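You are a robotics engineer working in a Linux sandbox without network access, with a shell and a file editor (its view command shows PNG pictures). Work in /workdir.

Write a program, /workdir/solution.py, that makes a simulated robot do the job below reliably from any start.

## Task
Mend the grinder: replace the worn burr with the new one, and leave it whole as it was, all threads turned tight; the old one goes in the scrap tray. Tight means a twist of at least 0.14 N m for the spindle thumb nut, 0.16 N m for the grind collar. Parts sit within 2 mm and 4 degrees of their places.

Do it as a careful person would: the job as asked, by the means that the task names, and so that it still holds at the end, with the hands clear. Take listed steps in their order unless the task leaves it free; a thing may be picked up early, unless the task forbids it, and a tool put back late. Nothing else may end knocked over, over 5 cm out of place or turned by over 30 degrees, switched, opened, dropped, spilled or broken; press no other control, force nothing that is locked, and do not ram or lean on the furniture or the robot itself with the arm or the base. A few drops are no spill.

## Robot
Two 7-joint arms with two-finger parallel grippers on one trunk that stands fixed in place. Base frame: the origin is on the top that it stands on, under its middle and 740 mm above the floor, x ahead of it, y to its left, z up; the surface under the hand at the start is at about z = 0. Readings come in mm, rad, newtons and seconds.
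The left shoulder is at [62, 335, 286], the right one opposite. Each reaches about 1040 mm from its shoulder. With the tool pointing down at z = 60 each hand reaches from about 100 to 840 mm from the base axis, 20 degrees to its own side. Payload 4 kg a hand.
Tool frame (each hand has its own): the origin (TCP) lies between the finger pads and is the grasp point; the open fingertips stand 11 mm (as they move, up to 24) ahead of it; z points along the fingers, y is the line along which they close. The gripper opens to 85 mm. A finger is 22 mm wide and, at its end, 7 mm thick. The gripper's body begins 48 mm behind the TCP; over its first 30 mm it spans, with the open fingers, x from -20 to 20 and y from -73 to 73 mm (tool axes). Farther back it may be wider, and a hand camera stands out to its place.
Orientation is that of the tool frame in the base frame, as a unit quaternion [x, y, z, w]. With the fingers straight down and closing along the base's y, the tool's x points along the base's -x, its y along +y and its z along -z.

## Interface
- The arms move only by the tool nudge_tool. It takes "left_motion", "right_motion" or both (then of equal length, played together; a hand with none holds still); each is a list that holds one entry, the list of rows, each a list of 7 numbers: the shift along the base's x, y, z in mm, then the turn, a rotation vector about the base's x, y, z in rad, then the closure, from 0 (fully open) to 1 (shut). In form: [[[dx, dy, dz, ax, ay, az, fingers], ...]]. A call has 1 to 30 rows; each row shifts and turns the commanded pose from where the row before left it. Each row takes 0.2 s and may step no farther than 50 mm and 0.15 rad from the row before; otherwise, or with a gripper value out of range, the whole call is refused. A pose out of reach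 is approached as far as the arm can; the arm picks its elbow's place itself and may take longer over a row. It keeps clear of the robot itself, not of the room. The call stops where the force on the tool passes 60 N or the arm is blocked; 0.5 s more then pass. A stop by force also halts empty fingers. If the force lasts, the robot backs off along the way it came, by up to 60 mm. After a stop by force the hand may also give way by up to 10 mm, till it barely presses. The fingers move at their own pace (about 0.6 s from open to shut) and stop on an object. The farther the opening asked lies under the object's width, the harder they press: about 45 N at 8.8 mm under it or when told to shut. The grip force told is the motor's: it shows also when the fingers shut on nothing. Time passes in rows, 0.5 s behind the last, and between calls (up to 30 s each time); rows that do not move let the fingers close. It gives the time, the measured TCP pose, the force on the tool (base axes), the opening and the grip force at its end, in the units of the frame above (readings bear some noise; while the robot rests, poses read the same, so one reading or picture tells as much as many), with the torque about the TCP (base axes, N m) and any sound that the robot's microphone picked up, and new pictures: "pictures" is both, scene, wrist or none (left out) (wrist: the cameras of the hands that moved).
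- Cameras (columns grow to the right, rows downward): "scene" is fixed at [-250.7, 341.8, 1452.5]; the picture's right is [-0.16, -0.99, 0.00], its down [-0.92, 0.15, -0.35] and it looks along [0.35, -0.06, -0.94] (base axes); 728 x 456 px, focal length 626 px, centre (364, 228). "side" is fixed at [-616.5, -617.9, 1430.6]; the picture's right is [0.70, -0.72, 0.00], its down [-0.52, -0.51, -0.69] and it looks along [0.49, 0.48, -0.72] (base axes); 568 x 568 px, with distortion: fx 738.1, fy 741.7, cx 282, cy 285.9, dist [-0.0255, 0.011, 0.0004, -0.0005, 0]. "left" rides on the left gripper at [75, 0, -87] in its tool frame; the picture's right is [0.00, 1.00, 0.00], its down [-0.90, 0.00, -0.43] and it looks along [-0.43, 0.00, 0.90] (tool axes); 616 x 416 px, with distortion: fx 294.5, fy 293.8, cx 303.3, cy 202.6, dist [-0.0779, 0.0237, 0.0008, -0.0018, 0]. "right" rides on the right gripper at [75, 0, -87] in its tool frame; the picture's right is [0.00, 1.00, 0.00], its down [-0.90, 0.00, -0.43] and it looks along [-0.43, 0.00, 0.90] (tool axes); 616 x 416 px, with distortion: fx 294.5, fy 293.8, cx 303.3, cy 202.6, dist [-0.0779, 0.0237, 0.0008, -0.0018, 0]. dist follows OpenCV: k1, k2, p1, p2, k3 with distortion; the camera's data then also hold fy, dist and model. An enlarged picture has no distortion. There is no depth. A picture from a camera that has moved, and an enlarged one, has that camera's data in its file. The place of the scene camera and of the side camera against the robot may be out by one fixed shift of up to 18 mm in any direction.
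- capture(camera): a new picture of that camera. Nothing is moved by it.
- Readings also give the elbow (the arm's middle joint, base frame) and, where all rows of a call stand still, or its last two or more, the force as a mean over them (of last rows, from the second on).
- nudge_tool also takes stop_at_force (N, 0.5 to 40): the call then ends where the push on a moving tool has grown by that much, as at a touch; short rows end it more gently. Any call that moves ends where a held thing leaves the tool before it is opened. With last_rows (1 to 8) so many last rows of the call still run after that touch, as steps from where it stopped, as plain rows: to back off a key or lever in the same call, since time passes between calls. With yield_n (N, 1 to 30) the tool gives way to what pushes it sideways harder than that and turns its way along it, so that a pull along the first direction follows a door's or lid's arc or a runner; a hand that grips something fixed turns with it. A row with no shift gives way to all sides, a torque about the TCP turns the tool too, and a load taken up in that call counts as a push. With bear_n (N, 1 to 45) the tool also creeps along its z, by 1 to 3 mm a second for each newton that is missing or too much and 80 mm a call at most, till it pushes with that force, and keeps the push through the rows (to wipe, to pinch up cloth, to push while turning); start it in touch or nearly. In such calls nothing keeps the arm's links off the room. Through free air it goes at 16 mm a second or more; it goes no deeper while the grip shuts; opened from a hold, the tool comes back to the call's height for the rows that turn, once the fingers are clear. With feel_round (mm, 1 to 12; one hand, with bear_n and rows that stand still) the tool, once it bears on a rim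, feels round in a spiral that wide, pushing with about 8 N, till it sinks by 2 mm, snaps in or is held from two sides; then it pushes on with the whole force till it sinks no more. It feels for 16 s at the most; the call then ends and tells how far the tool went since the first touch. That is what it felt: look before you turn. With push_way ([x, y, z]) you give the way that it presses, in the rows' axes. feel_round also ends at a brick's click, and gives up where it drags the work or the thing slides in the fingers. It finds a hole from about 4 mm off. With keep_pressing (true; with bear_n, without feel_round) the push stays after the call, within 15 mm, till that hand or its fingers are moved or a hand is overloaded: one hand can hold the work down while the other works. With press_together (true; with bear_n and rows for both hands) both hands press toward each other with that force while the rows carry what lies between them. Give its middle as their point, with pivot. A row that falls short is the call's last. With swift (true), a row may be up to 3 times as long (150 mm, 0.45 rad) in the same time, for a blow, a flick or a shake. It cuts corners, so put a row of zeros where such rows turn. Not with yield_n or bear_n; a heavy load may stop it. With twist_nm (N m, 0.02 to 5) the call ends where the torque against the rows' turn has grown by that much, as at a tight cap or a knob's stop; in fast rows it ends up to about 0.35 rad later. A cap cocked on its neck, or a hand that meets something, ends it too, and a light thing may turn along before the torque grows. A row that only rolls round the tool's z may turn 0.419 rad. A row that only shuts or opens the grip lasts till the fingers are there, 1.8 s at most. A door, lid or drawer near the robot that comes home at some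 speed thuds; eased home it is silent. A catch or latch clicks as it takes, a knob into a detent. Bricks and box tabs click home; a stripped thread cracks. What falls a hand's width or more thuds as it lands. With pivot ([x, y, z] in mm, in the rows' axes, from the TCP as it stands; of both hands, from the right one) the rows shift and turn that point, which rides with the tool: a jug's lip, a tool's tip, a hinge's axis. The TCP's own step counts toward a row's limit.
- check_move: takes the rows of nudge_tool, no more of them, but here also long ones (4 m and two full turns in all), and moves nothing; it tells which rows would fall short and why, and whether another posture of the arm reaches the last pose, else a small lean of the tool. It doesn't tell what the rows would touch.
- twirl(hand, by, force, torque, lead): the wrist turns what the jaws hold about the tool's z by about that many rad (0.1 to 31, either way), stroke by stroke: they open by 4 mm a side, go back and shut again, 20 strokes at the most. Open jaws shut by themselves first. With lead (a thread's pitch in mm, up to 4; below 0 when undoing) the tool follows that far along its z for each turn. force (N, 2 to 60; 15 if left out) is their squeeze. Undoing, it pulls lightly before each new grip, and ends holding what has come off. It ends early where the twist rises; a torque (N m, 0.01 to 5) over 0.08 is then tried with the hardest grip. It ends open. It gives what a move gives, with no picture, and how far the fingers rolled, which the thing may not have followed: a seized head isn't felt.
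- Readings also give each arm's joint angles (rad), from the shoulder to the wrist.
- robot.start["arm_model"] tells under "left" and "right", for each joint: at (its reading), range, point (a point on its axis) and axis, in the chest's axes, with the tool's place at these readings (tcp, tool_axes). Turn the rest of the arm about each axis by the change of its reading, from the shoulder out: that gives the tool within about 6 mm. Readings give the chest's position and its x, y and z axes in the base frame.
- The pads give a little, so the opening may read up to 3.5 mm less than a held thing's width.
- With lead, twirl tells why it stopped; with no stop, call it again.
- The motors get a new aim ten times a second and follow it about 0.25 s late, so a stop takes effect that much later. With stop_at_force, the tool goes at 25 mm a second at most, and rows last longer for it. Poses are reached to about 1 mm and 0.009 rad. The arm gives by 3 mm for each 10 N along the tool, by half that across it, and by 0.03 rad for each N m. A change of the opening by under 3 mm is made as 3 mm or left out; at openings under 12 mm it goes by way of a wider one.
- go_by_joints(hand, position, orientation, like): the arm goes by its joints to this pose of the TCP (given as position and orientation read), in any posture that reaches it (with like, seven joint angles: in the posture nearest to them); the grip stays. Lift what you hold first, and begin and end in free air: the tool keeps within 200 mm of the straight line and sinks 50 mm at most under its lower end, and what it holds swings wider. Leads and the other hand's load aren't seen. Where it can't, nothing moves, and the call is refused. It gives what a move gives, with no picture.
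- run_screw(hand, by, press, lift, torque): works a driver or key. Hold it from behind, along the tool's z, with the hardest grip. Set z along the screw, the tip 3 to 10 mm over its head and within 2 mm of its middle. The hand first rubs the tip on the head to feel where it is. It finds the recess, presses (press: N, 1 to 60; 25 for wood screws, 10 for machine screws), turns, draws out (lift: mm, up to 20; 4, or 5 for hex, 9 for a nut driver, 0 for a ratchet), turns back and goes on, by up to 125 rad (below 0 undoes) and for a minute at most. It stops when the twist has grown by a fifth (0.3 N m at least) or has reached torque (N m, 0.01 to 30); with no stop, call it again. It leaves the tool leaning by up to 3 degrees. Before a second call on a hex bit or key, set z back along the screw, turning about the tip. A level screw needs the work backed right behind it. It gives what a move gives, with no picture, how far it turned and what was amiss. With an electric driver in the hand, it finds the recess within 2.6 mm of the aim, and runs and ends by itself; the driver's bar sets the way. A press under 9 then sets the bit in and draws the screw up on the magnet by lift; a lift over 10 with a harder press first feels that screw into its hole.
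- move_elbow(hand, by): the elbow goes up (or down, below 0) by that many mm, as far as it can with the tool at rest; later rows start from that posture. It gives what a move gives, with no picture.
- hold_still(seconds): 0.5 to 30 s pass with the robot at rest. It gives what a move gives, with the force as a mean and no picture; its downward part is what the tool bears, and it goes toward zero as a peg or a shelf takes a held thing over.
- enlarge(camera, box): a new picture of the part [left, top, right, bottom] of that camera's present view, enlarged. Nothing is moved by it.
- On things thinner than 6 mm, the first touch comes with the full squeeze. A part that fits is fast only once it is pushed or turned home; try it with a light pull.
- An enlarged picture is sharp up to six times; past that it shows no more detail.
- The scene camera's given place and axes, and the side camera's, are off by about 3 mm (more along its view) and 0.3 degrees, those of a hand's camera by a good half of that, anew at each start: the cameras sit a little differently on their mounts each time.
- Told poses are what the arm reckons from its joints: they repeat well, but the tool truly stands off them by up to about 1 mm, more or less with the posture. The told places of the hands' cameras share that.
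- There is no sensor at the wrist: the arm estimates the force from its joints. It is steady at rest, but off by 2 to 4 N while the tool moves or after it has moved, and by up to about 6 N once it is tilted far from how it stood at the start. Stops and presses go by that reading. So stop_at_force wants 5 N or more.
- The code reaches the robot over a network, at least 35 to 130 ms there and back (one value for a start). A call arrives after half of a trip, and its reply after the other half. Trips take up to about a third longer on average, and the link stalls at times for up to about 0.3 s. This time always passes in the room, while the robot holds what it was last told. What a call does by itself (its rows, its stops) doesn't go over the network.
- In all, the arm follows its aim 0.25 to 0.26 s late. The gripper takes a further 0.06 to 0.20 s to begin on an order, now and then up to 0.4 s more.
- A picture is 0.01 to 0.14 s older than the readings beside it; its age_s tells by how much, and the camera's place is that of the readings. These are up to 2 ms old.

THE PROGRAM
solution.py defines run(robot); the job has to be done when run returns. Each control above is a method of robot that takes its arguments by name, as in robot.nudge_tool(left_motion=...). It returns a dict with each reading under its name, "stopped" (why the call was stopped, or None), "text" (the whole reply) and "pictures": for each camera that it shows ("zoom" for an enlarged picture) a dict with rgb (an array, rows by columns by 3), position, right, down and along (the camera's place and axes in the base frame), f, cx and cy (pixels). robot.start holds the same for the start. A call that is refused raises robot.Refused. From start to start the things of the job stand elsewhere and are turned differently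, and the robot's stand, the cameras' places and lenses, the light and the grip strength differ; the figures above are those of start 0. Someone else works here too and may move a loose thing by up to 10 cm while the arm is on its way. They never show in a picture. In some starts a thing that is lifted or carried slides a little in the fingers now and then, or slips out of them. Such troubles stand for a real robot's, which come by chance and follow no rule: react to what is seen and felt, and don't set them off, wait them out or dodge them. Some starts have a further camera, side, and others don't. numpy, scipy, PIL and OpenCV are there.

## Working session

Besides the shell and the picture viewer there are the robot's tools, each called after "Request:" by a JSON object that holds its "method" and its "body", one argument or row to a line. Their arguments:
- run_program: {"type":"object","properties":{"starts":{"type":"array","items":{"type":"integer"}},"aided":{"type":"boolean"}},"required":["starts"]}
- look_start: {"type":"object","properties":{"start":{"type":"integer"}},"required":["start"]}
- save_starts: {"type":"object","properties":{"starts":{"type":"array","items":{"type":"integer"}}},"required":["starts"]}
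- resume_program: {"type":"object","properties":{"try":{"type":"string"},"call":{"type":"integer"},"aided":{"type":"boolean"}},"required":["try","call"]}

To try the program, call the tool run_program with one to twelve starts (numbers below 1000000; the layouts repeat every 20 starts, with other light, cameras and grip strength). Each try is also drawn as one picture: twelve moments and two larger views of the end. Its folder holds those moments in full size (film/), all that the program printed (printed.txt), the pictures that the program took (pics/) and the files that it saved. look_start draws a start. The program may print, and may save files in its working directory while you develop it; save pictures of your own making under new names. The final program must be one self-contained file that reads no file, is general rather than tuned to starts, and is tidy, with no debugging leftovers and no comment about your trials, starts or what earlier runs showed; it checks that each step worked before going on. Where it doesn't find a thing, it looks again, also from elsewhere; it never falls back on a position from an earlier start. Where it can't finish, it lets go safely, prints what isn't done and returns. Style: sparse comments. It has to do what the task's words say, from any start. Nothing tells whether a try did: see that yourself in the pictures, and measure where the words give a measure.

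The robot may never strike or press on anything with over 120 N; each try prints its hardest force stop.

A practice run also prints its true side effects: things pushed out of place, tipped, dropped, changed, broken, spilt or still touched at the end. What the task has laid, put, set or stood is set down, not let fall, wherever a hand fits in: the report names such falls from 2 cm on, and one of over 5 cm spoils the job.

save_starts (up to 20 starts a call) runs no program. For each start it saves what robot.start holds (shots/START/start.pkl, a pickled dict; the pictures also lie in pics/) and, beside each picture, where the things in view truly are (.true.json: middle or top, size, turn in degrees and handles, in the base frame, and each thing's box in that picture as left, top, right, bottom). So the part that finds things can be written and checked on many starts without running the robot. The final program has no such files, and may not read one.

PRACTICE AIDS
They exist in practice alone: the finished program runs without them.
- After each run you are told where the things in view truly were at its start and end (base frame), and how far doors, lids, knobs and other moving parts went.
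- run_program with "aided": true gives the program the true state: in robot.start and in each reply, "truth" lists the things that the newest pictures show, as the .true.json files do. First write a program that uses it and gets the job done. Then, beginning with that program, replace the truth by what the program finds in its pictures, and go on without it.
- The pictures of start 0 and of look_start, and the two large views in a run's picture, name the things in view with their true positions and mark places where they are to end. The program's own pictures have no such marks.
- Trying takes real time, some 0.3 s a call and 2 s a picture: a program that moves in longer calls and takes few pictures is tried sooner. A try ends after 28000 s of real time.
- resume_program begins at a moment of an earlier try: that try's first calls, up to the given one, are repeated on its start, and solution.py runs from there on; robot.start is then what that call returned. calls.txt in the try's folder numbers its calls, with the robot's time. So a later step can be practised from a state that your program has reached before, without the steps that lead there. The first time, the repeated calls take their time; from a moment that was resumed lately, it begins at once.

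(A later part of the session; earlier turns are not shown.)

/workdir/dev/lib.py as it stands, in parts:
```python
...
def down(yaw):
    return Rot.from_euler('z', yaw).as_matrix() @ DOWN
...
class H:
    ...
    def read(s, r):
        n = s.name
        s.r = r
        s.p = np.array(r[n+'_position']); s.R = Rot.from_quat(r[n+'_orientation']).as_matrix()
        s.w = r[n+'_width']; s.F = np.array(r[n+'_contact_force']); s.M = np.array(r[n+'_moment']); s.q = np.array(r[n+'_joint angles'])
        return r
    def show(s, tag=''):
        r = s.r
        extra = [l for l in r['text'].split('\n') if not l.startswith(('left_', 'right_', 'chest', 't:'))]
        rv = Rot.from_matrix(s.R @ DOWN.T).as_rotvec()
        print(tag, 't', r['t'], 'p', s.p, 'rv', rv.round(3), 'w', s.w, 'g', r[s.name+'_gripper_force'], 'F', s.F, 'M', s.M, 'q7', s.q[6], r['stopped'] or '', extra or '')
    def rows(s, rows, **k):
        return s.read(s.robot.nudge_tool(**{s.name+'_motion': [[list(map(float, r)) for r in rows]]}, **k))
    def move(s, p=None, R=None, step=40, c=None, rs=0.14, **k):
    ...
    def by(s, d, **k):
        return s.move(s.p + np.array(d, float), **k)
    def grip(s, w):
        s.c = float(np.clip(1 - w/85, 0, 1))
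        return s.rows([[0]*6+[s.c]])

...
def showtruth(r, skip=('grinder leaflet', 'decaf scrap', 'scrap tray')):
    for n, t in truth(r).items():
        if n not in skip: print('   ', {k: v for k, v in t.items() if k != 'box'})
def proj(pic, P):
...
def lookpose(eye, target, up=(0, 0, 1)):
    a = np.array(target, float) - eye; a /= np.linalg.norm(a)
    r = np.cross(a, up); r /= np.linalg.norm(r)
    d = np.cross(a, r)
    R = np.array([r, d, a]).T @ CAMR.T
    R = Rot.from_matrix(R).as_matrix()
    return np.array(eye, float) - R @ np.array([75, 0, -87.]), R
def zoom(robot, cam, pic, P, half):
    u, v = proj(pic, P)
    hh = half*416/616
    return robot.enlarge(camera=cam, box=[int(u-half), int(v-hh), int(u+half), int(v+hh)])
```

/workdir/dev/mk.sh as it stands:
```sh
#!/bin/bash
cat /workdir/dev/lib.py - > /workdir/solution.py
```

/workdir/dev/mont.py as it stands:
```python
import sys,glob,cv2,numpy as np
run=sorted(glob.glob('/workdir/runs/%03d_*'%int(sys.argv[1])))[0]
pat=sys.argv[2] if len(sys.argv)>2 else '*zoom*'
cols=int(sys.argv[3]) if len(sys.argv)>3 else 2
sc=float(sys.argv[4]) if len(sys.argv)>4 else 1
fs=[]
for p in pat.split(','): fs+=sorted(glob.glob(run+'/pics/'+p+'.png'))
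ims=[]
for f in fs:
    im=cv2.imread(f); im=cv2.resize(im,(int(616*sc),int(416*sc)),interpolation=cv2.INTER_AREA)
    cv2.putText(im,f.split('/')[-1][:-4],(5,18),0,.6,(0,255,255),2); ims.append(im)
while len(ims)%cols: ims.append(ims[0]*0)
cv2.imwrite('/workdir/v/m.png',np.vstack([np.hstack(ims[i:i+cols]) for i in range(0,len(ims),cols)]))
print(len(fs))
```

View /workdir/runs/003_start14/film.png

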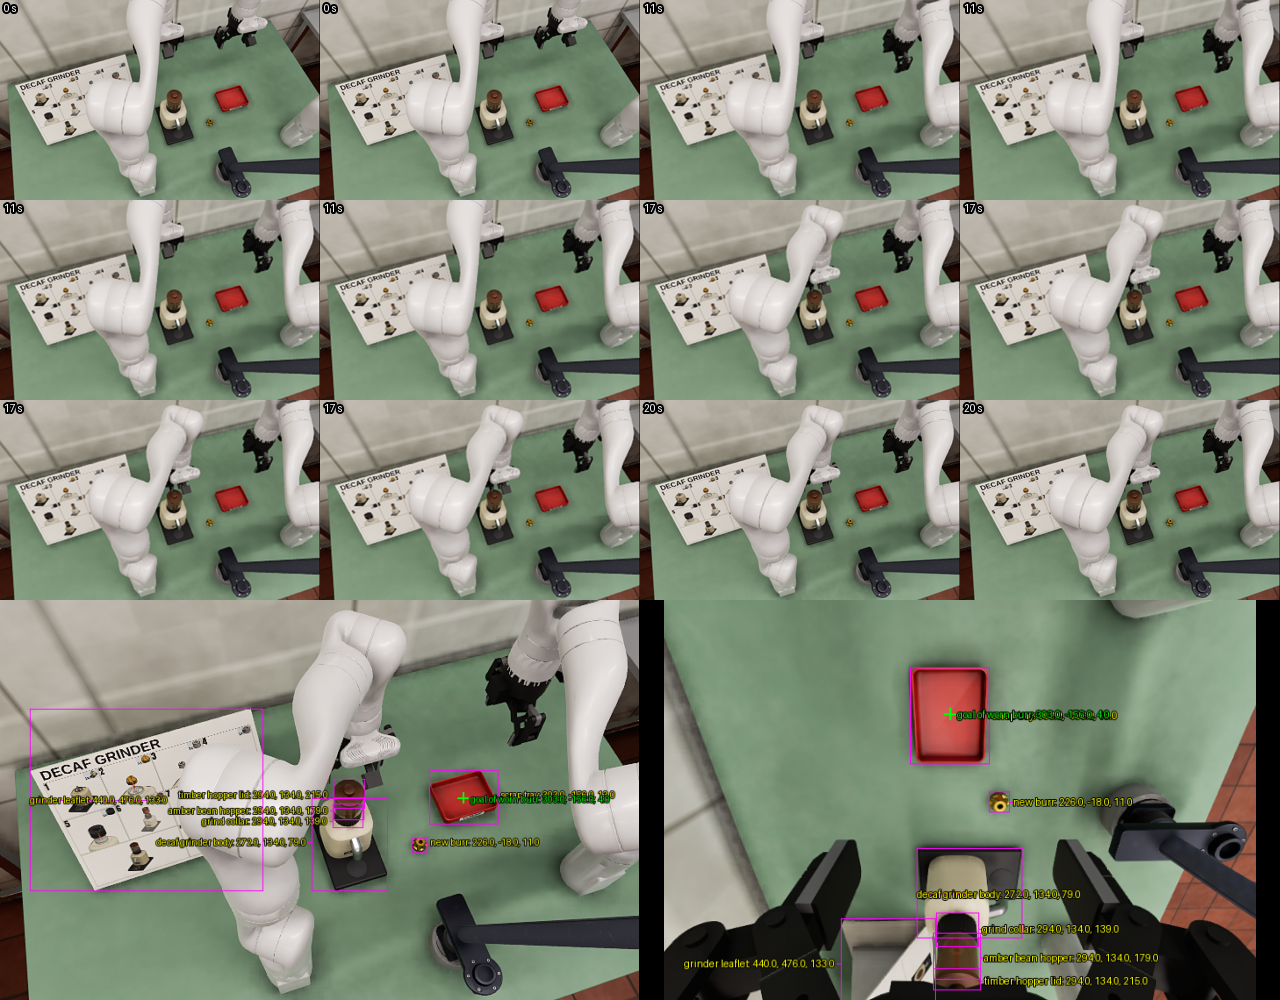

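```bash
cd /workdir; python3 dev/mont.py 3 '00[1-9]*'
```

```text
2
```

View /workdir/v/m.png

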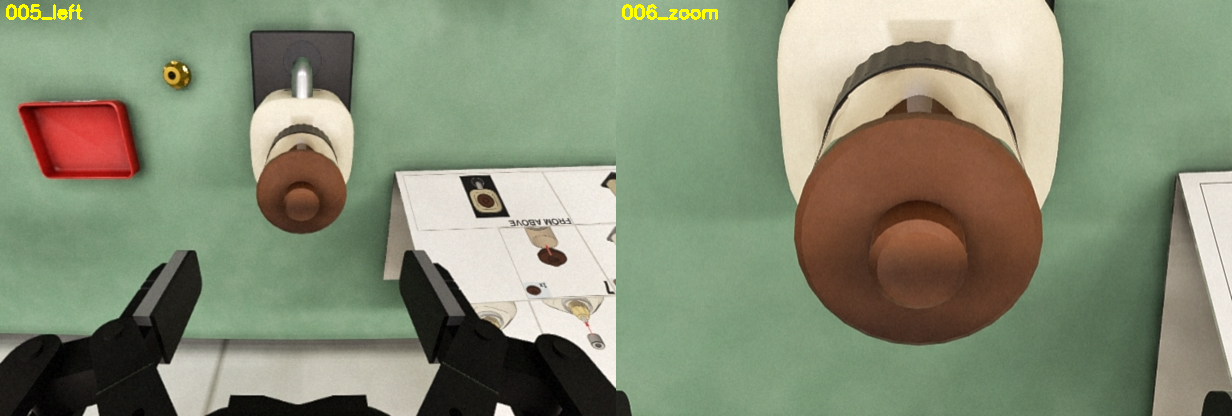

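```bash
cd /workdir; cat >> dev/lib.py <<'E'
def both(robot, tag, P, half=70, top=True):
    r = robot.capture(camera='right')
    print(tag); showtruth(r, skip=('grinder leaflet', 'decaf scrap', 'scrap tray', 'new burr', 'decaf grinder body'))
    zoom(robot, 'right', r['pictures']['right'], P, half)
    if top:
        r = robot.capture(camera='left')
        zoom(robot, 'left', r['pictures']['left'], P, half*1.5)
E
dev/mk.sh <<'E'
def run(robot):
    L, Rr = H(robot, 'left'), H(robot, 'right')
    p, R = lookpose(np.array([294., -110., 175.]), [294, 134, 175], up=(0,0,-1))
    Rr.move([330,-150,360], down(np.pi/2)); Rr.show('r1')
    Rr.move([294,-20,300], R); Rr.move(p, R); Rr.show('r2')
    L.move([294,134,300], down(0), c=0.5); L.move([294,134,240], down(0)); L.show('above')
    both(robot, 'start', [294,134,175], 110, top=False)
    L.grip(0); L.show('grip')
    L.by([0,0,3], step=1); L.show('up3')
    L.by([0,0,20], step=5); L.show('up20')
    both(robot, 'lid up', [294,134,225], 70)
    L.by([0,0,20]); L.move([420,20,280]); L.move([420,20,60]); L.by([0,0,-40], step=4, stop_at_force=6); L.show('down')
    L.grip(45); L.move([420,20,300]); L.move([294,134,300], c=0); 
    both(robot, 'no lid', [294,134,175], 70)
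    L.move([294,134,200], down(0)); L.grip(50); L.show('grip hopper')
    L.by([0,0,3], step=1); L.show('up3')
    L.by([0,0,20], step=5); L.show('up20')
    both(robot, 'hopper up', [294,134,175], 70)
E
```

```text
(no output)
```

Request:
{"method": "run_program", "body": {
  "starts": [14],
  "aided": true
}}

```text
start 14: the program ran to its end; ended at 32 s after 33 calls; force stops 0; side effects: decaf hopper is still touched; picture: runs/004_start14/film.png
truly, at the start (base frame, mm): new burr middle [226.0, -18.0, 11.0], turned -80.0 degrees; amber bean hopper middle [294.0, 134.0, 179.0], turned -90.0 degrees; timber hopper lid middle [294.0, 134.0, 215.0], turned -90.0 degrees; grind collar middle [294.0, 134.0, 139.0], turned -90.0 degrees; decaf scrap top [303.0, -156.0, 4.0], turned -90.0 degrees; scrap tray middle [303.0, -156.0, 13.0], turned -90.0 degrees; decaf grinder body middle [272.0, 134.0, 79.0], turned -90.0 degrees
truly, at the end (base frame, mm): new burr middle [226.0, -18.0, 11.0], turned -80.0 degrees; amber bean hopper middle [294.0, 134.0, 202.0], turned -90.0 degrees; timber hopper lid middle [420.0, 20.0, 14.0], turned -90.0 degrees; spindle thumb nut middle [294.0, 134.0, 155.0], turned -90.0 degrees; grind collar middle [294.0, 134.0, 139.0], turned -90.0 degrees; decaf scrap top [303.0, -156.0, 4.0], turned -90.0 degrees; decaf grinder body middle [272.0, 134.0, 79.0], turned -90.0 degrees; scrap tray middle [303.0, -156.0, 13.0], turned -90.0 degrees; grinder leaflet middle [440.0, 476.0, 133.0], turned -88.0 degrees
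eft hand): the force on the tool changed by as much as was asked; the commanded pose now lies on the row's line, as far along as the tool got"]
no lid
    {'name': 'outer burr ring', 'centre': [294.0, 134.0, 137.0], 'size': [47.0, 47.0, 27.0], 'yaw': -90.0, 'tilt': 0, 'foot_top_z': [123.0, 150.0]}
    {'name': 'amber bean hopper', 'centre': [294.0, 134.0, 179.0], 'size': [58.0, 58.0, 56.0], 'yaw': -90.0, 'tilt': 0, 'foot_top_z': [151.0, 207.0]}
    {'name': 'timber hopper lid', 'centre': [420.0, 20.0, 14.0], 'size': [59.0, 59.0, 28.0], 'yaw': -90.0, 'tilt': 0, 'foot_top_z': [0.0, 28.0]}
    {'name': 'spindle thumb nut', 'centre': [294.0, 134.0, 155.0], 'size': [21.0, 21.0, 15.0], 'yaw': -90.0, 'tilt': 0, 'foot_top_z': [148.0, 163.0]}
    {'name': 'grind collar', 'centre': [294.0, 134.0, 139.0], 'size': [59.0, 59.0, 36.0], 'yaw': -90.0, 'tilt': 0, 'foot_top_z': [121.0, 157.0]}
    {'name': 'worn burr', 'centre': [294.0, 134.0, 137.0], 'size': [32.0, 32.0, 22.0], 'yaw': -90.0, 'tilt': 0, 'foot_top_z': [126.0, 148.0]}
grip hopper t 28.7 p [295.1 133.4 200.4] rv [ 0.     0.002 -0.002] w 58.0 g 31.2 F [1.4 0.  1. ] M [0.01 0.27 0.03] q7 2.443  ["left joints allow a turn about the tool's z of: [0.698, -6.283]"]
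up3 t 29.9 p [294.8 133.9 203.5] rv [ 0.002  0.002 -0.002] w 58.0 g 31.7 F [ 1.6  0.8 -0.3] M [-0.1   0.35 -0.02] q7 2.443  ["left joints allow a turn about the tool's z of: [0.698, -5.585]"]
up20 t 31.2 p [294.5 133.9 223. ] rv [ 0.     0.002 -0.002] w 58.0 g 30.9 F [-0.2 -0.9 -0.9] M [ 0.14  0.09 -0.21] q7 2.445  ["left joints allow a turn about the tool's z of: [0.524, -5.585]"]
hopper up
    {'name': 'outer burr ring', 'centre': [294.0, 134.0, 137.0], 'size': [47.0, 47.0, 27.0], 'yaw': -90.0, 'tilt': 0, 'foot_top_z': [123.0, 150.0]}
    {'name': 'amber bean hopper', 'centre': [294.0, 134.0, 202.0], 'size': [58.0, 58.0, 56.0], 'yaw': -90.0, 'tilt': 0, 'foot_top_z': [174.0, 230.0]}
    {'name': 'timber hopper lid', 'centre': [420.0, 20.0, 14.0], 'size': [59.0, 59.0, 28.0], 'yaw': -90.0, 'tilt': 0, 'foot_top_z': [0.0, 28.0]}
    {'name': 'spindle thumb nut', 'centre': [294.0, 134.0, 155.0], 'size': [21.0, 21.0, 15.0], 'yaw': -90.0, 'tilt': 0, 'foot_top_z': [148.0, 163.0]}
    {'name': 'grind collar', 'centre': [294.0, 134.0, 139.0], 'size': [59.0, 59.0, 36.0], 'yaw': -90.0, 'tilt': 0, 'foot_top_z': [121.0, 157.0]}
    {'name': 'worn burr', 'centre': [294.0, 134.0, 137.0], 'size': [32.0, 32.0, 22.0], 'yaw': -90.0, 'tilt': 0, 'foot_top_z': [126.0, 148.0]}
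```

```bash
cd /workdir; grep -v "^    {" runs/004_start14/printed.txt | cut -c1-150; python3 dev/mont.py 4 '*zoom' 3 0.9
```

```text
r1 t 3.7 p [ 331.1 -150.1  360.4] rv [ 0.002 -0.002  1.576] w 85.2 g 0.1 F [0.2 1.2 0.2] M [-0.11  0.02  0.37] q7 3.063  ["right joints allow a turn a
r2 t 7.4 p [2.938e+02 1.000e-01 2.053e+02] rv [ 0.872 -0.874  1.387] w 85.2 g 0.0 F [-0.4  0.6  0.2] M [0.03 0.06 0.39] q7 2.644  ["right joints allow
above t 10.1 p [294.7 134.2 239.7] rv [ 0.    -0.004  0.008] w 42.8 g 0.0 F [ 0.1 -1.3 -1.9] M [ 0.13  0.04 -0.02] q7 2.44  ["left joints allow a turn
start
grip t 11.3 p [294.6 134.3 239.8] rv [ 0.    -0.006  0.008] w 21.9 g 39.9 F [ 0.3 -1.2 -1.8] M [ 0.14  0.06 -0.01] q7 2.44  ["left joints allow a turn
up3 t 12.4 p [295.  134.1 242.2] rv [-0.002 -0.006  0.008] w 21.9 g 39.4 F [-0.7 -1.2 -2. ] M [ 0.1  -0.02 -0.12] q7 2.44  ["left joints allow a turn 
up20 t 13.8 p [294.8 134.2 262.7] rv [-0.002 -0.006  0.008] w 21.9 g 39.9 F [ 1.2 -0.4 -0.3] M [ 0.08  0.19 -0.22] q7 2.44  ["left joints allow a turn
lid up
down t 20.4 p [419.9  20.4  38.5] rv [0.    0.002 0.006] w 21.9 g 40.0 F [0.9 0.1 1.6] M [ 0.02  0.27 -0.02] q7 2.443 stopped in row 8 (left hand): th
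no lid
grip hopper t 28.7 p [295.1 133.4 200.4] rv [ 0.     0.002 -0.002] w 58.0 g 31.2 F [1.4 0.  1. ] M [0.01 0.27 0.03] q7 2.443  ["left joints allow a tu
up3 t 29.9 p [294.8 133.9 203.5] rv [ 0.002  0.002 -0.002] w 58.0 g 31.7 F [ 1.6  0.8 -0.3] M [-0.1   0.35 -0.02] q7 2.443  ["left joints allow a turn
up20 t 31.2 p [294.5 133.9 223. ] rv [ 0.     0.002 -0.002] w 58.0 g 30.9 F [-0.2 -0.9 -0.9] M [ 0.14  0.09 -0.21] q7 2.445  ["left joints allow a tur
hopper up
7
```

View /workdir/v/m.png

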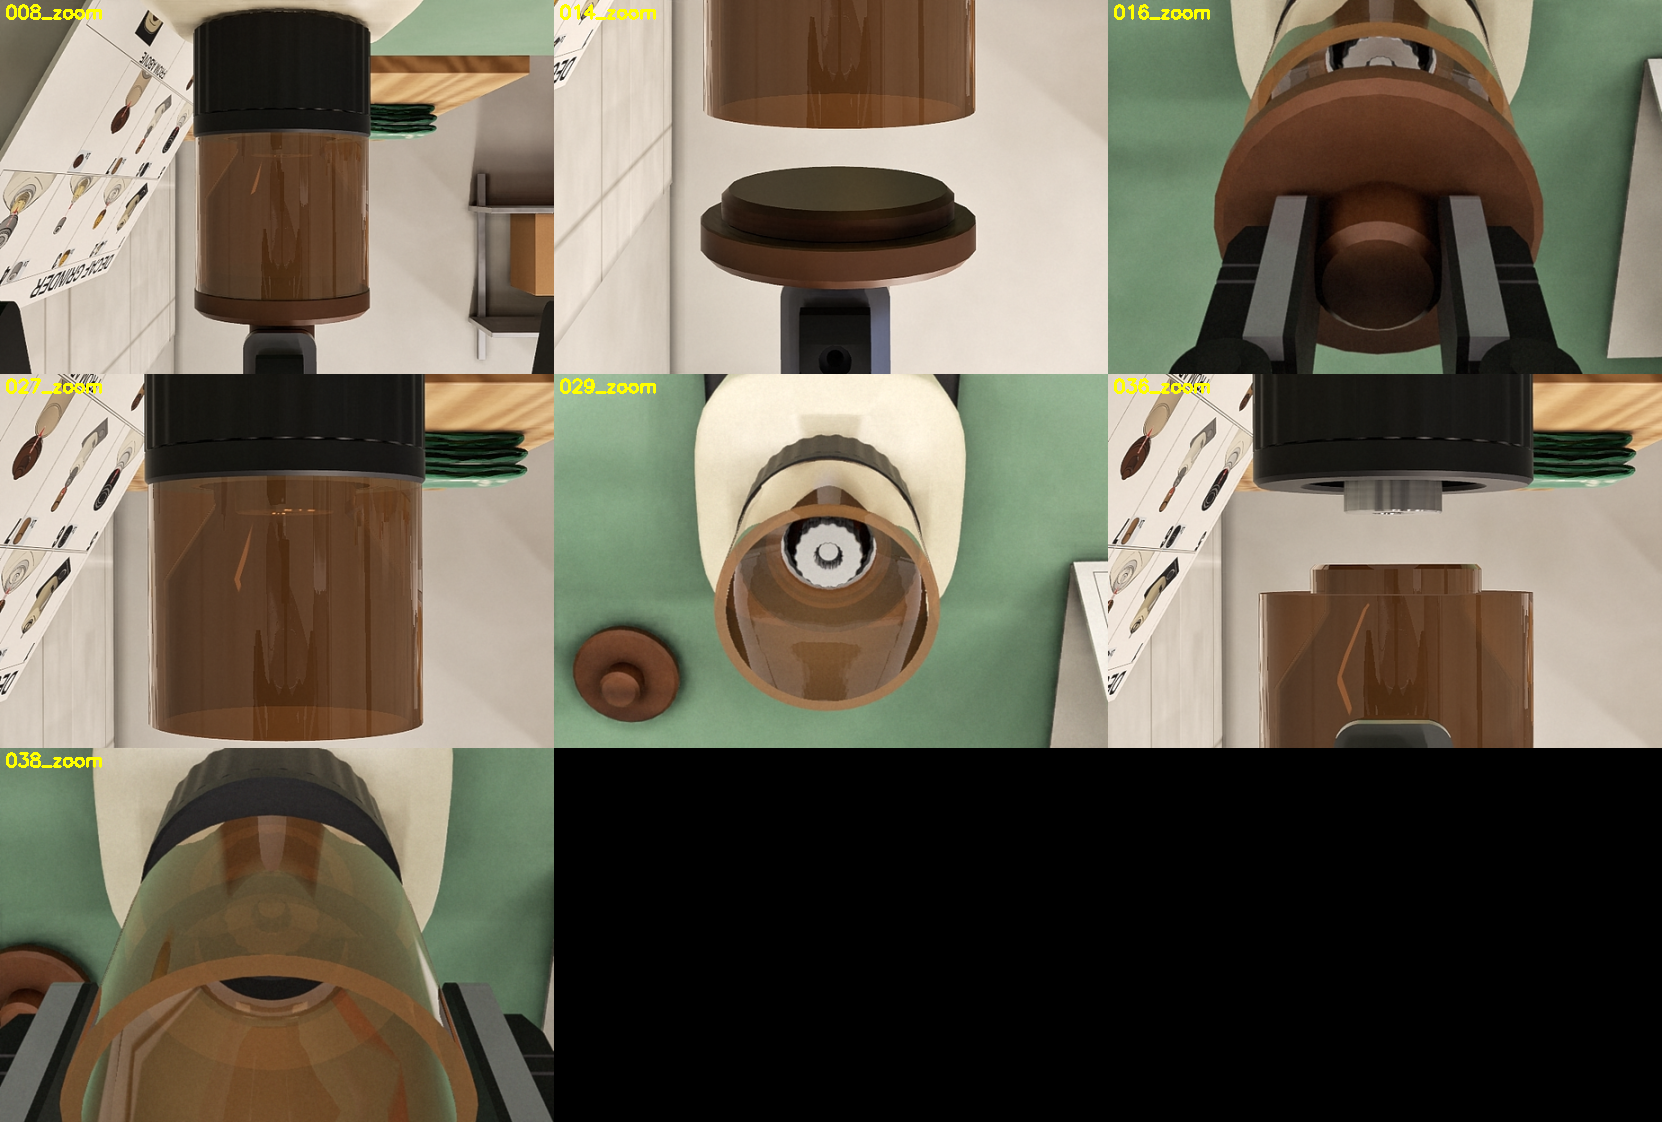

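```bash
cd /workdir; sed -i "s/if not l.startswith(('left_', 'right_', 'chest', 't:'))/if not l.startswith(('left_', 'right_', 'chest', 't:', 'left joints', 'right joints'))/; 1a np.set_printoptions(suppress=True, precision=3, linewidth=200)" dev/lib.py
python3 - <<'E'
s=open('/workdir/dev/lib.py').read()
s=s.replace("print('   ', {k: v for k, v in t.items() if k != 'box'})","print('   ', n, t.get('centre'), t.get('yaw'), t.get('tilt'), t.get('foot_top_z'))")
open('/workdir/dev/lib.py','w').write(s)
E
tail -2 runs/004_start14/calls.txt
dev/mk.sh <<'E'
def run(robot):
    L, Rr = H(robot, 'left', 1-50/85), H(robot, 'right')
    L.by([0,0,60]); L.move([490,110,280]); L.move([490,110,60]); L.by([0,0,-40], step=4, stop_at_force=6); L.show('down')
    L.grip(85); L.move([490,110,280]); L.move([294,134,220], down(0))
    both(robot, 'no hopper', [294,134,140], 60)
    L.move([294,134,148], down(0)); L.move([294,134,148], down(0)); L.show('at collar')
    for i in range(3):
        L.read(robot.twirl(hand='left', by=-3.14, force=30, lead=-2)); L.show('twirl')
        both(robot, 'tw', [294,134,140], 60, top=False)
E
```

```text
32 31.5 s capture
33 31.6 s enlarge
```

Request:
{"method": "resume_program", "body": {
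  "try": "004_start14",
  "call": 29,
  "aided": true
}}

```text
start 14: the program ran to its end; ended at 99 s after 22 calls; force stops 0; side effects: none; picture: runs/005_start14/film.png
truly, at the start (base frame, mm): new burr middle [226.0, -18.0, 11.0], turned -80.0 degrees; amber bean hopper middle [294.0, 134.0, 179.0], turned -90.0 degrees; timber hopper lid middle [294.0, 134.0, 215.0], turned -90.0 degrees; grind collar middle [294.0, 134.0, 139.0], turned -90.0 degrees; decaf scrap top [303.0, -156.0, 4.0], turned -90.0 degrees; scrap tray middle [303.0, -156.0, 13.0], turned -90.0 degrees; decaf grinder body middle [272.0, 134.0, 79.0], turned -90.0 degrees
truly, at the end (base frame, mm): new burr middle [226.0, -18.0, 11.0], turned -80.0 degrees; outer burr ring middle [294.0, 134.0, 137.0], turned -90.0 degrees; amber bean hopper middle [489.0, 110.0, 28.0], turned -90.0 degrees; timber hopper lid middle [420.0, 20.0, 14.0], turned -90.0 degrees; spindle thumb nut middle [294.0, 134.0, 155.0], turned -90.0 degrees; grind collar middle [294.0, 134.0, 141.0], turned 90.0 degrees; worn burr middle [294.0, 134.0, 137.0], turned -90.0 degrees; decaf scrap top [303.0, -156.0, 4.0], turned -90.0 degrees; decaf grinder body middle [272.0, 134.0, 79.0], turned -90.0 degrees; scrap tray middle [303.0, -156.0, 13.0], turned -90.0 degrees; grinder leaflet middle [440.0, 476.0, 133.0], turned -88.0 degrees
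down t 37.2 p [489.5 110.5  48.9] rv [ 0.002  0.002 -0.002] w 58.0 g 30.5 F [ 0.5 -0.2 -0.2] M [ 0.01  0.23 -0.04] q7 2.74 stopped in row 5 (left hand): the force on the tool changed by as much as was asked; the commanded pose now lies on the row's line, as far along as the tool got ["stopped in row 5 (left hand): the force on the tool changed by as much as was asked; the commanded pose now lies on the row's line, as far along as the tool got"]
no hopper
    amber bean hopper [489.0, 110.0, 28.0] -90.0 0 [0.0, 56.0]
    timber hopper lid [420.0, 20.0, 14.0] -90.0 0 [0.0, 28.0]
    spindle thumb nut [294.0, 134.0, 155.0] -90.0 0 [148.0, 163.0]
    grind collar [294.0, 134.0, 139.0] -90.0 0 [121.0, 157.0]
at collar t 44.2 p [294.6 134.1 148.6] rv [-0.004  0.    -0.004] w 84.8 g 0.1 F [ 1.7 -0.2 -0.9] M [ 0.1   0.34 -0.15] q7 2.459  
twirl t 56.0 p [294.  133.9 149.5] rv [ 0.    -0.006  3.14 ] w 73.6 g 0.0 F [ 0.1 -2.5  1.6] M [ 0.44  0.12 -0.05] q7 -0.483  ['fingers rolled: -3.142', 'strokes: 2']
tw
    outer burr ring [294.0, 134.0, 137.0] -90.0 0 [123.0, 150.0]
    amber bean hopper [489.0, 110.0, 28.0] -90.0 0 [0.0, 56.0]
    timber hopper lid [420.0, 20.0, 14.0] -90.0 0 [0.0, 28.0]
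    spindle thumb nut [294.0, 134.0, 155.0] -90.0 0 [148.0, 163.0]
    grind collar [294.0, 134.0, 140.0] 90.0 0 [122.0, 158.0]
    worn burr [294.0, 134.0, 137.0] -90.0 0 [126.0, 148.0]
twirl t 68.4 p [294.5 133.9 150.2] rv [0.004 0.    0.002] w 73.6 g 0.0 F [-0.7 -1.2 -0.8] M [ 0.14  0.03 -0.1 ] q7 -3.061  ['fingers rolled: -3.142', 'strokes: 2']
tw
    outer burr ring [294.0, 134.0, 137.0] -90.0 0 [123.0, 150.0]
    amber bean hopper [489.0, 110.0, 28.0] -90.0 0 [0.0, 56.0]
    timber hopper lid [420.0, 20.0, 14.0] -90.0 0 [0.0, 28.0]
    spindle thumb nut [294.0, 134.0, 155.0] -90.0 0 [148.0, 163.0]
    grind collar [294.0, 134.0, 141.0] -90.0 0 [123.0, 159.0]
    worn burr [294.0, 134.0, 137.0] -90.0 0 [126.0, 148.0]
twirl t 98.8 p [294.3 133.8 151.3] rv [0.004 0.002 0.   ] w 73.6 g 0.1 F [ 1.8 -0.9  0.6] M [ 0.15  0.35 -0.14] q7 -2.789  ['fingers rolled: -3.142', 'strokes: 3']
tw
    outer burr ring [294.0, 134.0, 137.0] -90.0 0 [123.0, 150.0]
    amber bean hopper [489.0, 110.0, 28.0] -90.0 0 [0.0, 56.0]
    timber hopper lid [420.0, 20.0, 14.0] -90.0 0 [0.0, 28.0]
    spindle thumb nut [294.0, 134.0, 155.0] -90.0 0 [148.0, 163.0]
    grind collar [294.0, 134.0, 141.0] 90.0 0 [123.0, 160.0]
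    worn burr [294.0, 134.0, 137.0] -90.0 0 [126.0, 148.0]
```

```bash
cd /workdir; cat runs/005_start14/calls.txt | tail -12
sed -i "s/r\['stopped'\] or '', extra or ''/extra or ''/" dev/lib.py
dev/mk.sh <<'E'
def run(robot):
    L, Rr = H(robot, 'left', 1-74/85), H(robot, 'right')
    L.rows([[0,0,0,0,0,-0.4,L.c]]*7); L.show('back'); print(L.q)
    for i in range(3):
        L.read(robot.twirl(hand='left', by=-12, force=30, lead=-1.5)); L.show('twirl'); print(L.q)
        both(robot, 'tw', [294,134,140], 60, top=False)
        if L.w < 62: break
E
```

```text
40 42.4 s enlarge
41 43.4 s nudge_tool
42 44.2 s nudge_tool
43 56.0 s twirl
44 56.0 s capture
45 56.1 s enlarge
46 68.4 s twirl
47 68.5 s capture
48 68.6 s enlarge
49 98.8 s twirl
50 98.9 s capture
51 99.0 s enlarge
```

Request:
{"method": "resume_program", "body": {
  "try": "005_start14",
  "call": 49,
  "aided": true
}}

```text
start 14: the program ran to its end; ended at 210 s after 10 calls; force stops 0; side effects: none; picture: runs/006_start14/film.png
truly, at the start (base frame, mm): new burr middle [226.0, -18.0, 11.0], turned -80.0 degrees; amber bean hopper middle [294.0, 134.0, 179.0], turned -90.0 degrees; timber hopper lid middle [294.0, 134.0, 215.0], turned -90.0 degrees; grind collar middle [294.0, 134.0, 139.0], turned -90.0 degrees; decaf scrap top [303.0, -156.0, 4.0], turned -90.0 degrees; scrap tray middle [303.0, -156.0, 13.0], turned -90.0 degrees; decaf grinder body middle [272.0, 134.0, 79.0], turned -90.0 degrees
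truly, at the end (base frame, mm): new burr middle [226.0, -18.0, 11.0], turned -80.0 degrees; outer burr ring middle [294.0, 134.0, 137.0], turned -90.0 degrees; amber bean hopper middle [489.0, 110.0, 28.0], turned -90.0 degrees; timber hopper lid middle [420.0, 20.0, 14.0], turned -90.0 degrees; spindle thumb nut middle [294.0, 134.0, 155.0], turned -90.0 degrees; grind collar middle [294.0, 134.0, 144.0], turned 8.0 degrees; decaf scrap top [303.0, -156.0, 4.0], turned -90.0 degrees; decaf grinder body middle [272.0, 134.0, 79.0], turned -90.0 degrees; scrap tray middle [303.0, -156.0, 13.0], turned -90.0 degrees; grinder leaflet middle [440.0, 476.0, 133.0], turned -88.0 degrees
back t 101.5 p [294.2 134.3 151.5] rv [ 0.003 -0.003 -2.8  ] w 73.6 g 0.0 F [ 0.7 -1.1 -1.2] M [ 0.13  0.18 -0.1 ] q7 -1.18 
[ 0.387  0.251 -0.363  2.176  0.133  0.731 -1.18 ]
twirl t 183.6 p [294.7 133.7 155.7] rv [-0.003  0.003  2.891] w 73.6 g 0.0 F [-0.4 -1.5 -0.5] M [ 0.24  0.02 -0.09] q7 -0.555 ['fingers rolled: -11.519', 'strokes: 8', 'stopped: it turns too hard, or the strokes slip, at about 1.31 N m']
[ 0.442  0.237 -0.298  2.169  0.103  0.745 -0.555]
tw
    amber bean hopper [489.0, 110.0, 28.0] -90.0 0 [0.0, 56.0]
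    timber hopper lid [420.0, 20.0, 14.0] -90.0 0 [0.0, 28.0]
    spindle thumb nut [294.0, 134.0, 155.0] -90.0 0 [148.0, 163.0]
    grind collar [294.0, 134.0, 144.0] 12.0 0 [126.0, 162.0]
twirl t 196.7 p [293.6 134.2 155.7] rv [ 0.009  0.009 -3.072] w 73.6 g 0.1 F [ 1.2  0.6 -0.1] M [-0.03  0.38 -0.05] q7 -0.867 ['fingers rolled: -0.349', 'strokes: 2', 'stopped: it turns too hard, or the strokes slip, at about 1.14 N m']
[ 0.51   0.23  -0.229  2.173  0.089  0.744 -0.867]
tw
    amber bean hopper [489.0, 110.0, 28.0] -90.0 0 [0.0, 56.0]
    timber hopper lid [420.0, 20.0, 14.0] -90.0 0 [0.0, 28.0]
    spindle thumb nut [294.0, 134.0, 155.0] -90.0 0 [148.0, 163.0]
    grind collar [294.0, 134.0, 144.0] 6.0 0 [126.0, 162.0]
twirl t 209.5 p [293.5 133.6 155.8] rv [ 0.011  0.006 -2.696] w 74.0 g 0.0 F [ 0.6 -0.7 -2.2] M [ 0.13  0.23 -0.1 ] q7 -1.22 ['fingers rolled: -0.384', 'strokes: 2', 'stopped: it turns too hard, or the strokes slip, at about 1.14 N m']
[ 0.576  0.225 -0.154  2.173  0.065  0.745 -1.22 ]
tw
    amber bean hopper [489.0, 110.0, 28.0] -90.0 0 [0.0, 56.0]
    timber hopper lid [420.0, 20.0, 14.0] -90.0 0 [0.0, 28.0]
    spindle thumb nut [294.0, 134.0, 155.0] -90.0 0 [148.0, 163.0]
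    grind collar [294.0, 134.0, 144.0] 8.0 0 [126.0, 162.0]
```

```bash
cd /workdir; cat runs/006_start14/calls.txt | tail -11; python3 dev/mont.py 6 '*zoom' 3 0.7; cp v/m.png v/m1.png;  python3 dev/mont.py 5 '*zoom' 3 0.7; python3 -c "
import cv2,numpy as np
a=cv2.imread('v/m.png');b=cv2.imread('v/m1.png');cv2.imwrite('v/m.png',np.vstack([a,b]))"
```

```text
49 98.8 s twirl
50 101.5 s nudge_tool
51 183.6 s twirl
52 183.7 s capture
53 183.8 s enlarge
54 196.7 s twirl
55 196.8 s capture
56 196.9 s enlarge
57 209.5 s twirl
58 209.6 s capture
59 209.7 s enlarge
3
5
```

View /workdir/v/m.png

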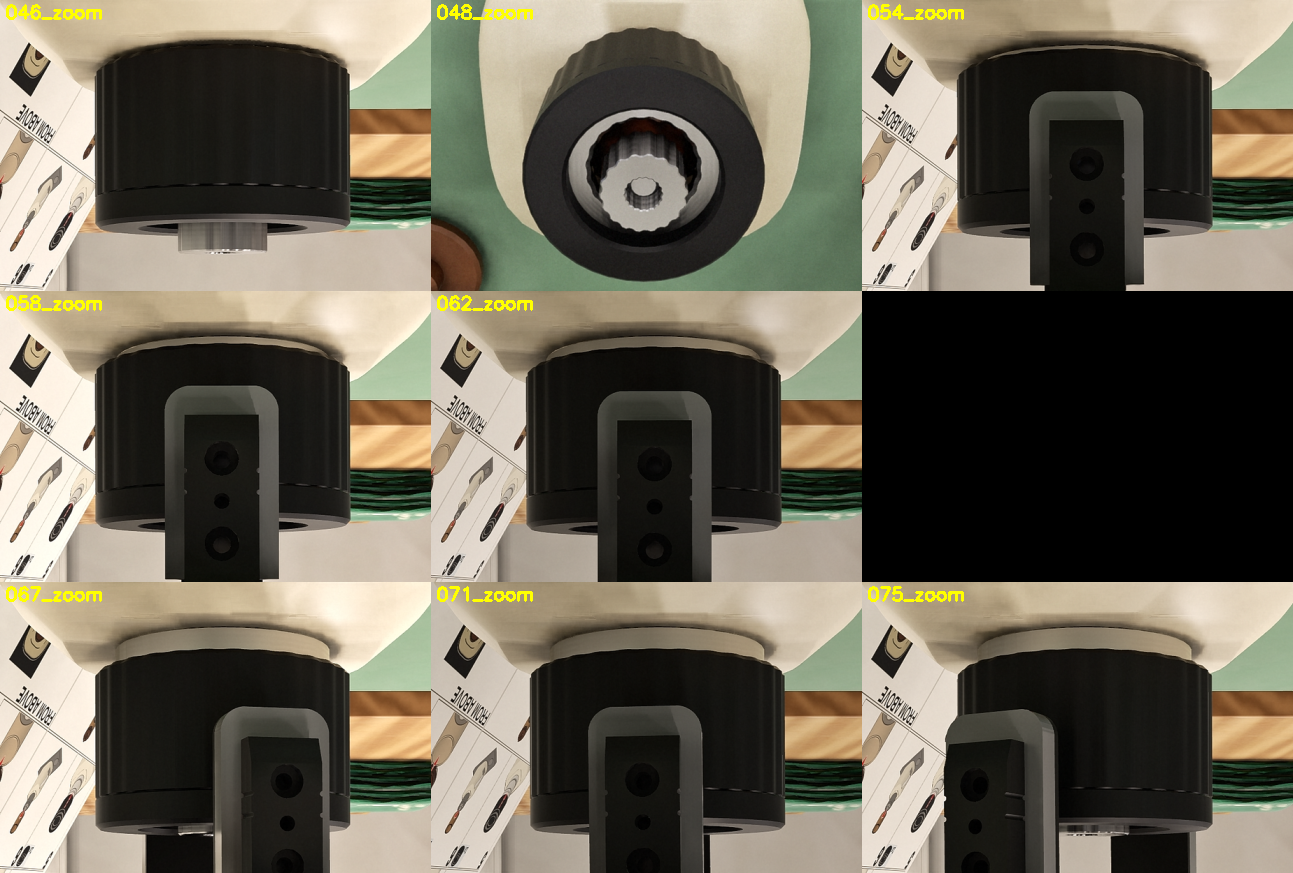

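```bash
cd /workdir; dev/mk.sh <<'E'
def run(robot):
    L, Rr = H(robot, 'left', 1-74/85), H(robot, 'right')
    L.grip(52); L.show('grip')
    for i in range(8):
        L.rows([[0,0,1,0,0,0,L.c]]+[[0]*6+[L.c]]*2); L.show('up')
        if L.F[2] < -15: break
    both(robot, 'tw', [294,134,140], 60, top=False)
E
```

```text
(no output)
```

Request:
{"method": "resume_program", "body": {
  "try": "006_start14",
  "call": 51,
  "aided": true
}}

```text
start 14: the program ran to its end; ended at 196 s after 11 calls; force stops 0; side effects: decaf collar is still touched; picture: runs/007_start14/film.png
truly, at the start (base frame, mm): new burr middle [226.0, -18.0, 11.0], turned -80.0 degrees; amber bean hopper middle [294.0, 134.0, 179.0], turned -90.0 degrees; timber hopper lid middle [294.0, 134.0, 215.0], turned -90.0 degrees; grind collar middle [294.0, 134.0, 139.0], turned -90.0 degrees; decaf scrap top [303.0, -156.0, 4.0], turned -90.0 degrees; scrap tray middle [303.0, -156.0, 13.0], turned -90.0 degrees; decaf grinder body middle [272.0, 134.0, 79.0], turned -90.0 degrees
truly, at the end (base frame, mm): new burr middle [226.0, -18.0, 11.0], turned -80.0 degrees; outer burr ring middle [294.0, 134.0, 137.0], turned -90.0 degrees; amber bean hopper middle [489.0, 110.0, 28.0], turned -90.0 degrees; timber hopper lid middle [420.0, 20.0, 14.0], turned -90.0 degrees; spindle thumb nut middle [294.0, 134.0, 155.0], turned -90.0 degrees; grind collar middle [294.0, 134.0, 153.0], turned 12.0 degrees; worn burr middle [294.0, 134.0, 137.0], turned -90.0 degrees; decaf scrap top [303.0, -156.0, 4.0], turned -90.0 degrees; decaf grinder body middle [272.0, 134.0, 79.0], turned -90.0 degrees; scrap tray middle [303.0, -156.0, 13.0], turned -90.0 degrees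; grinder leaflet middle [440.0, 476.0, 133.0], turned -88.0 degrees
grip t 185.3 p [294.6 133.9 155.5] rv [-0.003  0.003  2.891] w 59.2 g 24.0 F [-0.3 -1.4 -0.2] M [ 0.24  0.04 -0.1 ] q7 -0.555 
up t 187.2 p [294.8 133.6 157.8] rv [-0.006  0.003  2.891] w 59.2 g 23.6 F [ 0.1 -1.2 -1. ] M [ 0.28  0.14 -0.24] q7 -0.553 
up t 188.4 p [294.3 133.9 158.6] rv [-0.003  0.003  2.891] w 59.2 g 23.6 F [ 1.5 -1.1 -1.7] M [ 0.21  0.3  -0.13] q7 -0.552 
up t 189.6 p [294.1 134.1 160. ] rv [-0.003  0.003  2.891] w 59.2 g 23.7 F [ 1.7 -0.4 -2.6] M [ 0.16  0.28 -0.13] q7 -0.55 
up t 190.8 p [294.1 134.1 160.4] rv [-0.003  0.003  2.891] w 59.2 g 23.5 F [ 1.7 -1.  -2. ] M [ 0.27  0.26 -0.14] q7 -0.55 
up t 191.9 p [294.  134.1 161.4] rv [-0.003  0.003  2.891] w 59.2 g 23.7 F [ 2.  -0.7 -1.4] M [ 0.26  0.28 -0.13] q7 -0.548 
up t 193.3 p [293.9 134.4 162.6] rv [-0.003  0.003  2.891] w 59.2 g 23.9 F [ 1.7 -1.6 -1.1] M [ 0.28  0.3  -0.21] q7 -0.546 
up t 194.4 p [294.4 134.  163.9] rv [-0.003  0.003  2.891] w 59.2 g 23.9 F [ 0.8 -2.1 -2. ] M [ 0.29  0.14 -0.26] q7 -0.545 
up t 195.6 p [294.3 134.3 164.5] rv [-0.006  0.003  2.891] w 59.2 g 23.3 F [ 0.3 -2.4 -1.9] M [ 0.32  0.09 -0.22] q7 -0.545 
tw
    outer burr ring [294.0, 134.0, 137.0] -90.0 0 [123.0, 150.0]
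    amber bean hopper [489.0, 110.0, 28.0] -90.0 0 [0.0, 56.0]
    timber hopper lid [420.0, 20.0, 14.0] -90.0 0 [0.0, 28.0]
    spindle thumb nut [294.0, 134.0, 155.0] -90.0 0 [148.0, 163.0]
    grind collar [294.0, 134.0, 153.0] 12.0 0 [135.0, 171.0]
    worn burr [294.0, 134.0, 137.0] -90.0 0 [126.0, 148.0]
```

```bash
cd /workdir; dev/mk.sh <<'E'
def run(robot):
    L, Rr = H(robot, 'left', 1-52/85), H(robot, 'right')
    L.by([0,0,50], step=10); L.move(None, down(1.5)); L.move([294,134,230], down(0)); L.show('up'); print(L.q)
    both(robot, 'collar up', [294,134,200], 70)
    L.move([490,200,230], down(0)); L.move([490,200,45]); L.by([0,0,-40], step=4, stop_at_force=6); L.show('down')
    L.grip(85); L.move([490,200,230]); L.move([294,134,220], down(0))
    both(robot, 'no collar', [294,134,140], 50)
    L.move([294,134,154], down(0), c=1-62/85); L.move([294,134,154], down(0)); L.grip(40); L.show('ring')
    L.by([0,0,3], step=1); L.show('up3')
    L.by([0,0,50], step=5); L.show('up')
    both(robot, 'ring up', [294,134,165], 70)
    L.move([490,30,210], down(0)); L.move([490,30,45]); L.by([0,0,-40], step=4, stop_at_force=6); L.show('down')
    L.grip(62); L.move([490,30,230]); L.move([294,134,220], down(0))
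    both(robot, 'no ring', [294,134,140], 50)
E
```

```text
(no output)
```

Request:
{"method": "resume_program", "body": {
  "try": "007_start14",
  "call": 60,
  "aided": true
}}

```text
start 14: the program ran to its end; ended at 235 s after 36 calls; force stops 0; side effects: none; picture: runs/008_start14/film.png
truly, at the start (base frame, mm): new burr middle [226.0, -18.0, 11.0], turned -80.0 degrees; amber bean hopper middle [294.0, 134.0, 179.0], turned -90.0 degrees; timber hopper lid middle [294.0, 134.0, 215.0], turned -90.0 degrees; grind collar middle [294.0, 134.0, 139.0], turned -90.0 degrees; decaf scrap top [303.0, -156.0, 4.0], turned -90.0 degrees; scrap tray middle [303.0, -156.0, 13.0], turned -90.0 degrees; decaf grinder body middle [272.0, 134.0, 79.0], turned -90.0 degrees
truly, at the end (base frame, mm): new burr middle [226.0, -18.0, 11.0], turned -80.0 degrees; outer burr ring middle [491.0, 29.0, 14.0], turned -90.0 degrees; amber bean hopper middle [489.0, 113.0, 28.0], turned -90.0 degrees; timber hopper lid middle [420.0, 20.0, 14.0], turned -90.0 degrees; spindle thumb nut middle [294.0, 134.0, 155.0], turned -90.0 degrees; grind collar middle [491.0, 199.0, 18.0], turned -154.0 degrees; worn burr middle [294.0, 134.0, 137.0], turned -90.0 degrees; decaf scrap top [303.0, -156.0, 4.0], turned -90.0 degrees; decaf grinder body middle [272.0, 134.0, 79.0], turned -90.0 degrees; scrap tray middle [303.0, -156.0, 13.0], turned -90.0 degrees; grinder leaflet middle [438.0, 483.0, 133.0], turned -88.0 degrees
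1.019  2.335]
collar up
    outer burr ring [294.0, 134.0, 137.0] -90.0 0 [123.0, 150.0]
    amber bean hopper [489.0, 110.0, 28.0] -90.0 0 [0.0, 56.0]
    timber hopper lid [420.0, 20.0, 14.0] -90.0 0 [0.0, 28.0]
    spindle thumb nut [294.0, 134.0, 155.0] -90.0 0 [148.0, 163.0]
    grind collar [295.0, 134.0, 218.0] -154.0 0 [199.0, 236.0]
    worn burr [294.0, 134.0, 137.0] -90.0 0 [126.0, 148.0]
down t 209.7 p [490.1 199.2  29.9] rv [ 0.     0.002 -0.002] w 59.2 g 23.1 F [ 1.3 -0.3 -1.2] M [ 0.12  0.25 -0.08] q7 2.47 ["stopped in row 6 (left hand): the force on the tool changed by as much as was asked; the commanded pose now lies on the row's line, as far along as the tool got"]
no collar
    outer burr ring [294.0, 134.0, 137.0] -90.0 0 [123.0, 150.0]
    amber bean hopper [489.0, 110.0, 28.0] -90.0 0 [0.0, 56.0]
    timber hopper lid [420.0, 20.0, 14.0] -90.0 0 [0.0, 28.0]
    spindle thumb nut [294.0, 134.0, 155.0] -90.0 0 [148.0, 163.0]
    grind collar [491.0, 199.0, 18.0] -154.0 0 [0.0, 36.0]
    worn burr [294.0, 134.0, 137.0] -90.0 0 [126.0, 148.0]
ring t 220.6 p [293.6 134.5 154.2] rv [-0.002 -0.008  0.   ] w 46.8 g 24.3 F [ 0.4 -1.4 -0.9] M [ 0.23  0.06 -0.14] q7 2.176 
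up3 t 221.8 p [293.7 134.8 156.4] rv [-0.002 -0.008  0.   ] w 46.8 g 23.7 F [ 0.  -1.5 -2.4] M [ 0.3   0.13 -0.18] q7 2.182 
up t 224.4 p [294.3 134.7 207.5] rv [-0.002 -0.008  0.   ] w 46.8 g 23.7 F [ 2.   0.4 -2. ] M [-0.09  0.37 -0.14] q7 2.295 
ring up
    outer burr ring [295.0, 135.0, 190.0] -90.0 0 [176.0, 203.0]
    amber bean hopper [489.0, 110.0, 28.0] -90.0 0 [0.0, 56.0]
    timber hopper lid [420.0, 20.0, 14.0] -90.0 0 [0.0, 28.0]
    spindle thumb nut [294.0, 134.0, 155.0] -90.0 0 [148.0, 163.0]
    grind collar [491.0, 199.0, 18.0] -154.0 0 [0.0, 36.0]
    worn burr [294.0, 134.0, 137.0] -90.0 0 [126.0, 148.0]
down t 229.9 p [489.9  29.3  31. ] rv [0.002 0.004 0.002] w 46.8 g 23.6 F [ 0.5 -2.1  1.1] M [ 0.34  0.03 -0.01] q7 2.162 ["stopped in row 6 (left hand): the force on the tool changed by as much as was asked; the commanded pose now lies on the row's line, as far along as the tool got"]
no ring
    outer burr ring [491.0, 29.0, 14.0] -90.0 0 [0.0, 27.0]
    amber bean hopper [489.0, 113.0, 28.0] -90.0 0 [0.0, 56.0]
    timber hopper lid [420.0, 20.0, 14.0] -90.0 0 [0.0, 28.0]
    spindle thumb nut [294.0, 134.0, 155.0] -90.0 0 [148.0, 163.0]
    grind collar [491.0, 199.0, 18.0] -154.0 0 [0.0, 36.0]
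    worn burr [294.0, 134.0, 137.0] -90.0 0 [126.0, 148.0]
```

```bash
cd /workdir; python3 dev/mont.py 8 '*zoom' 4 0.7; tail -1 runs/008*/calls.txt
```

```text
8
96 234.7 s enlarge
```

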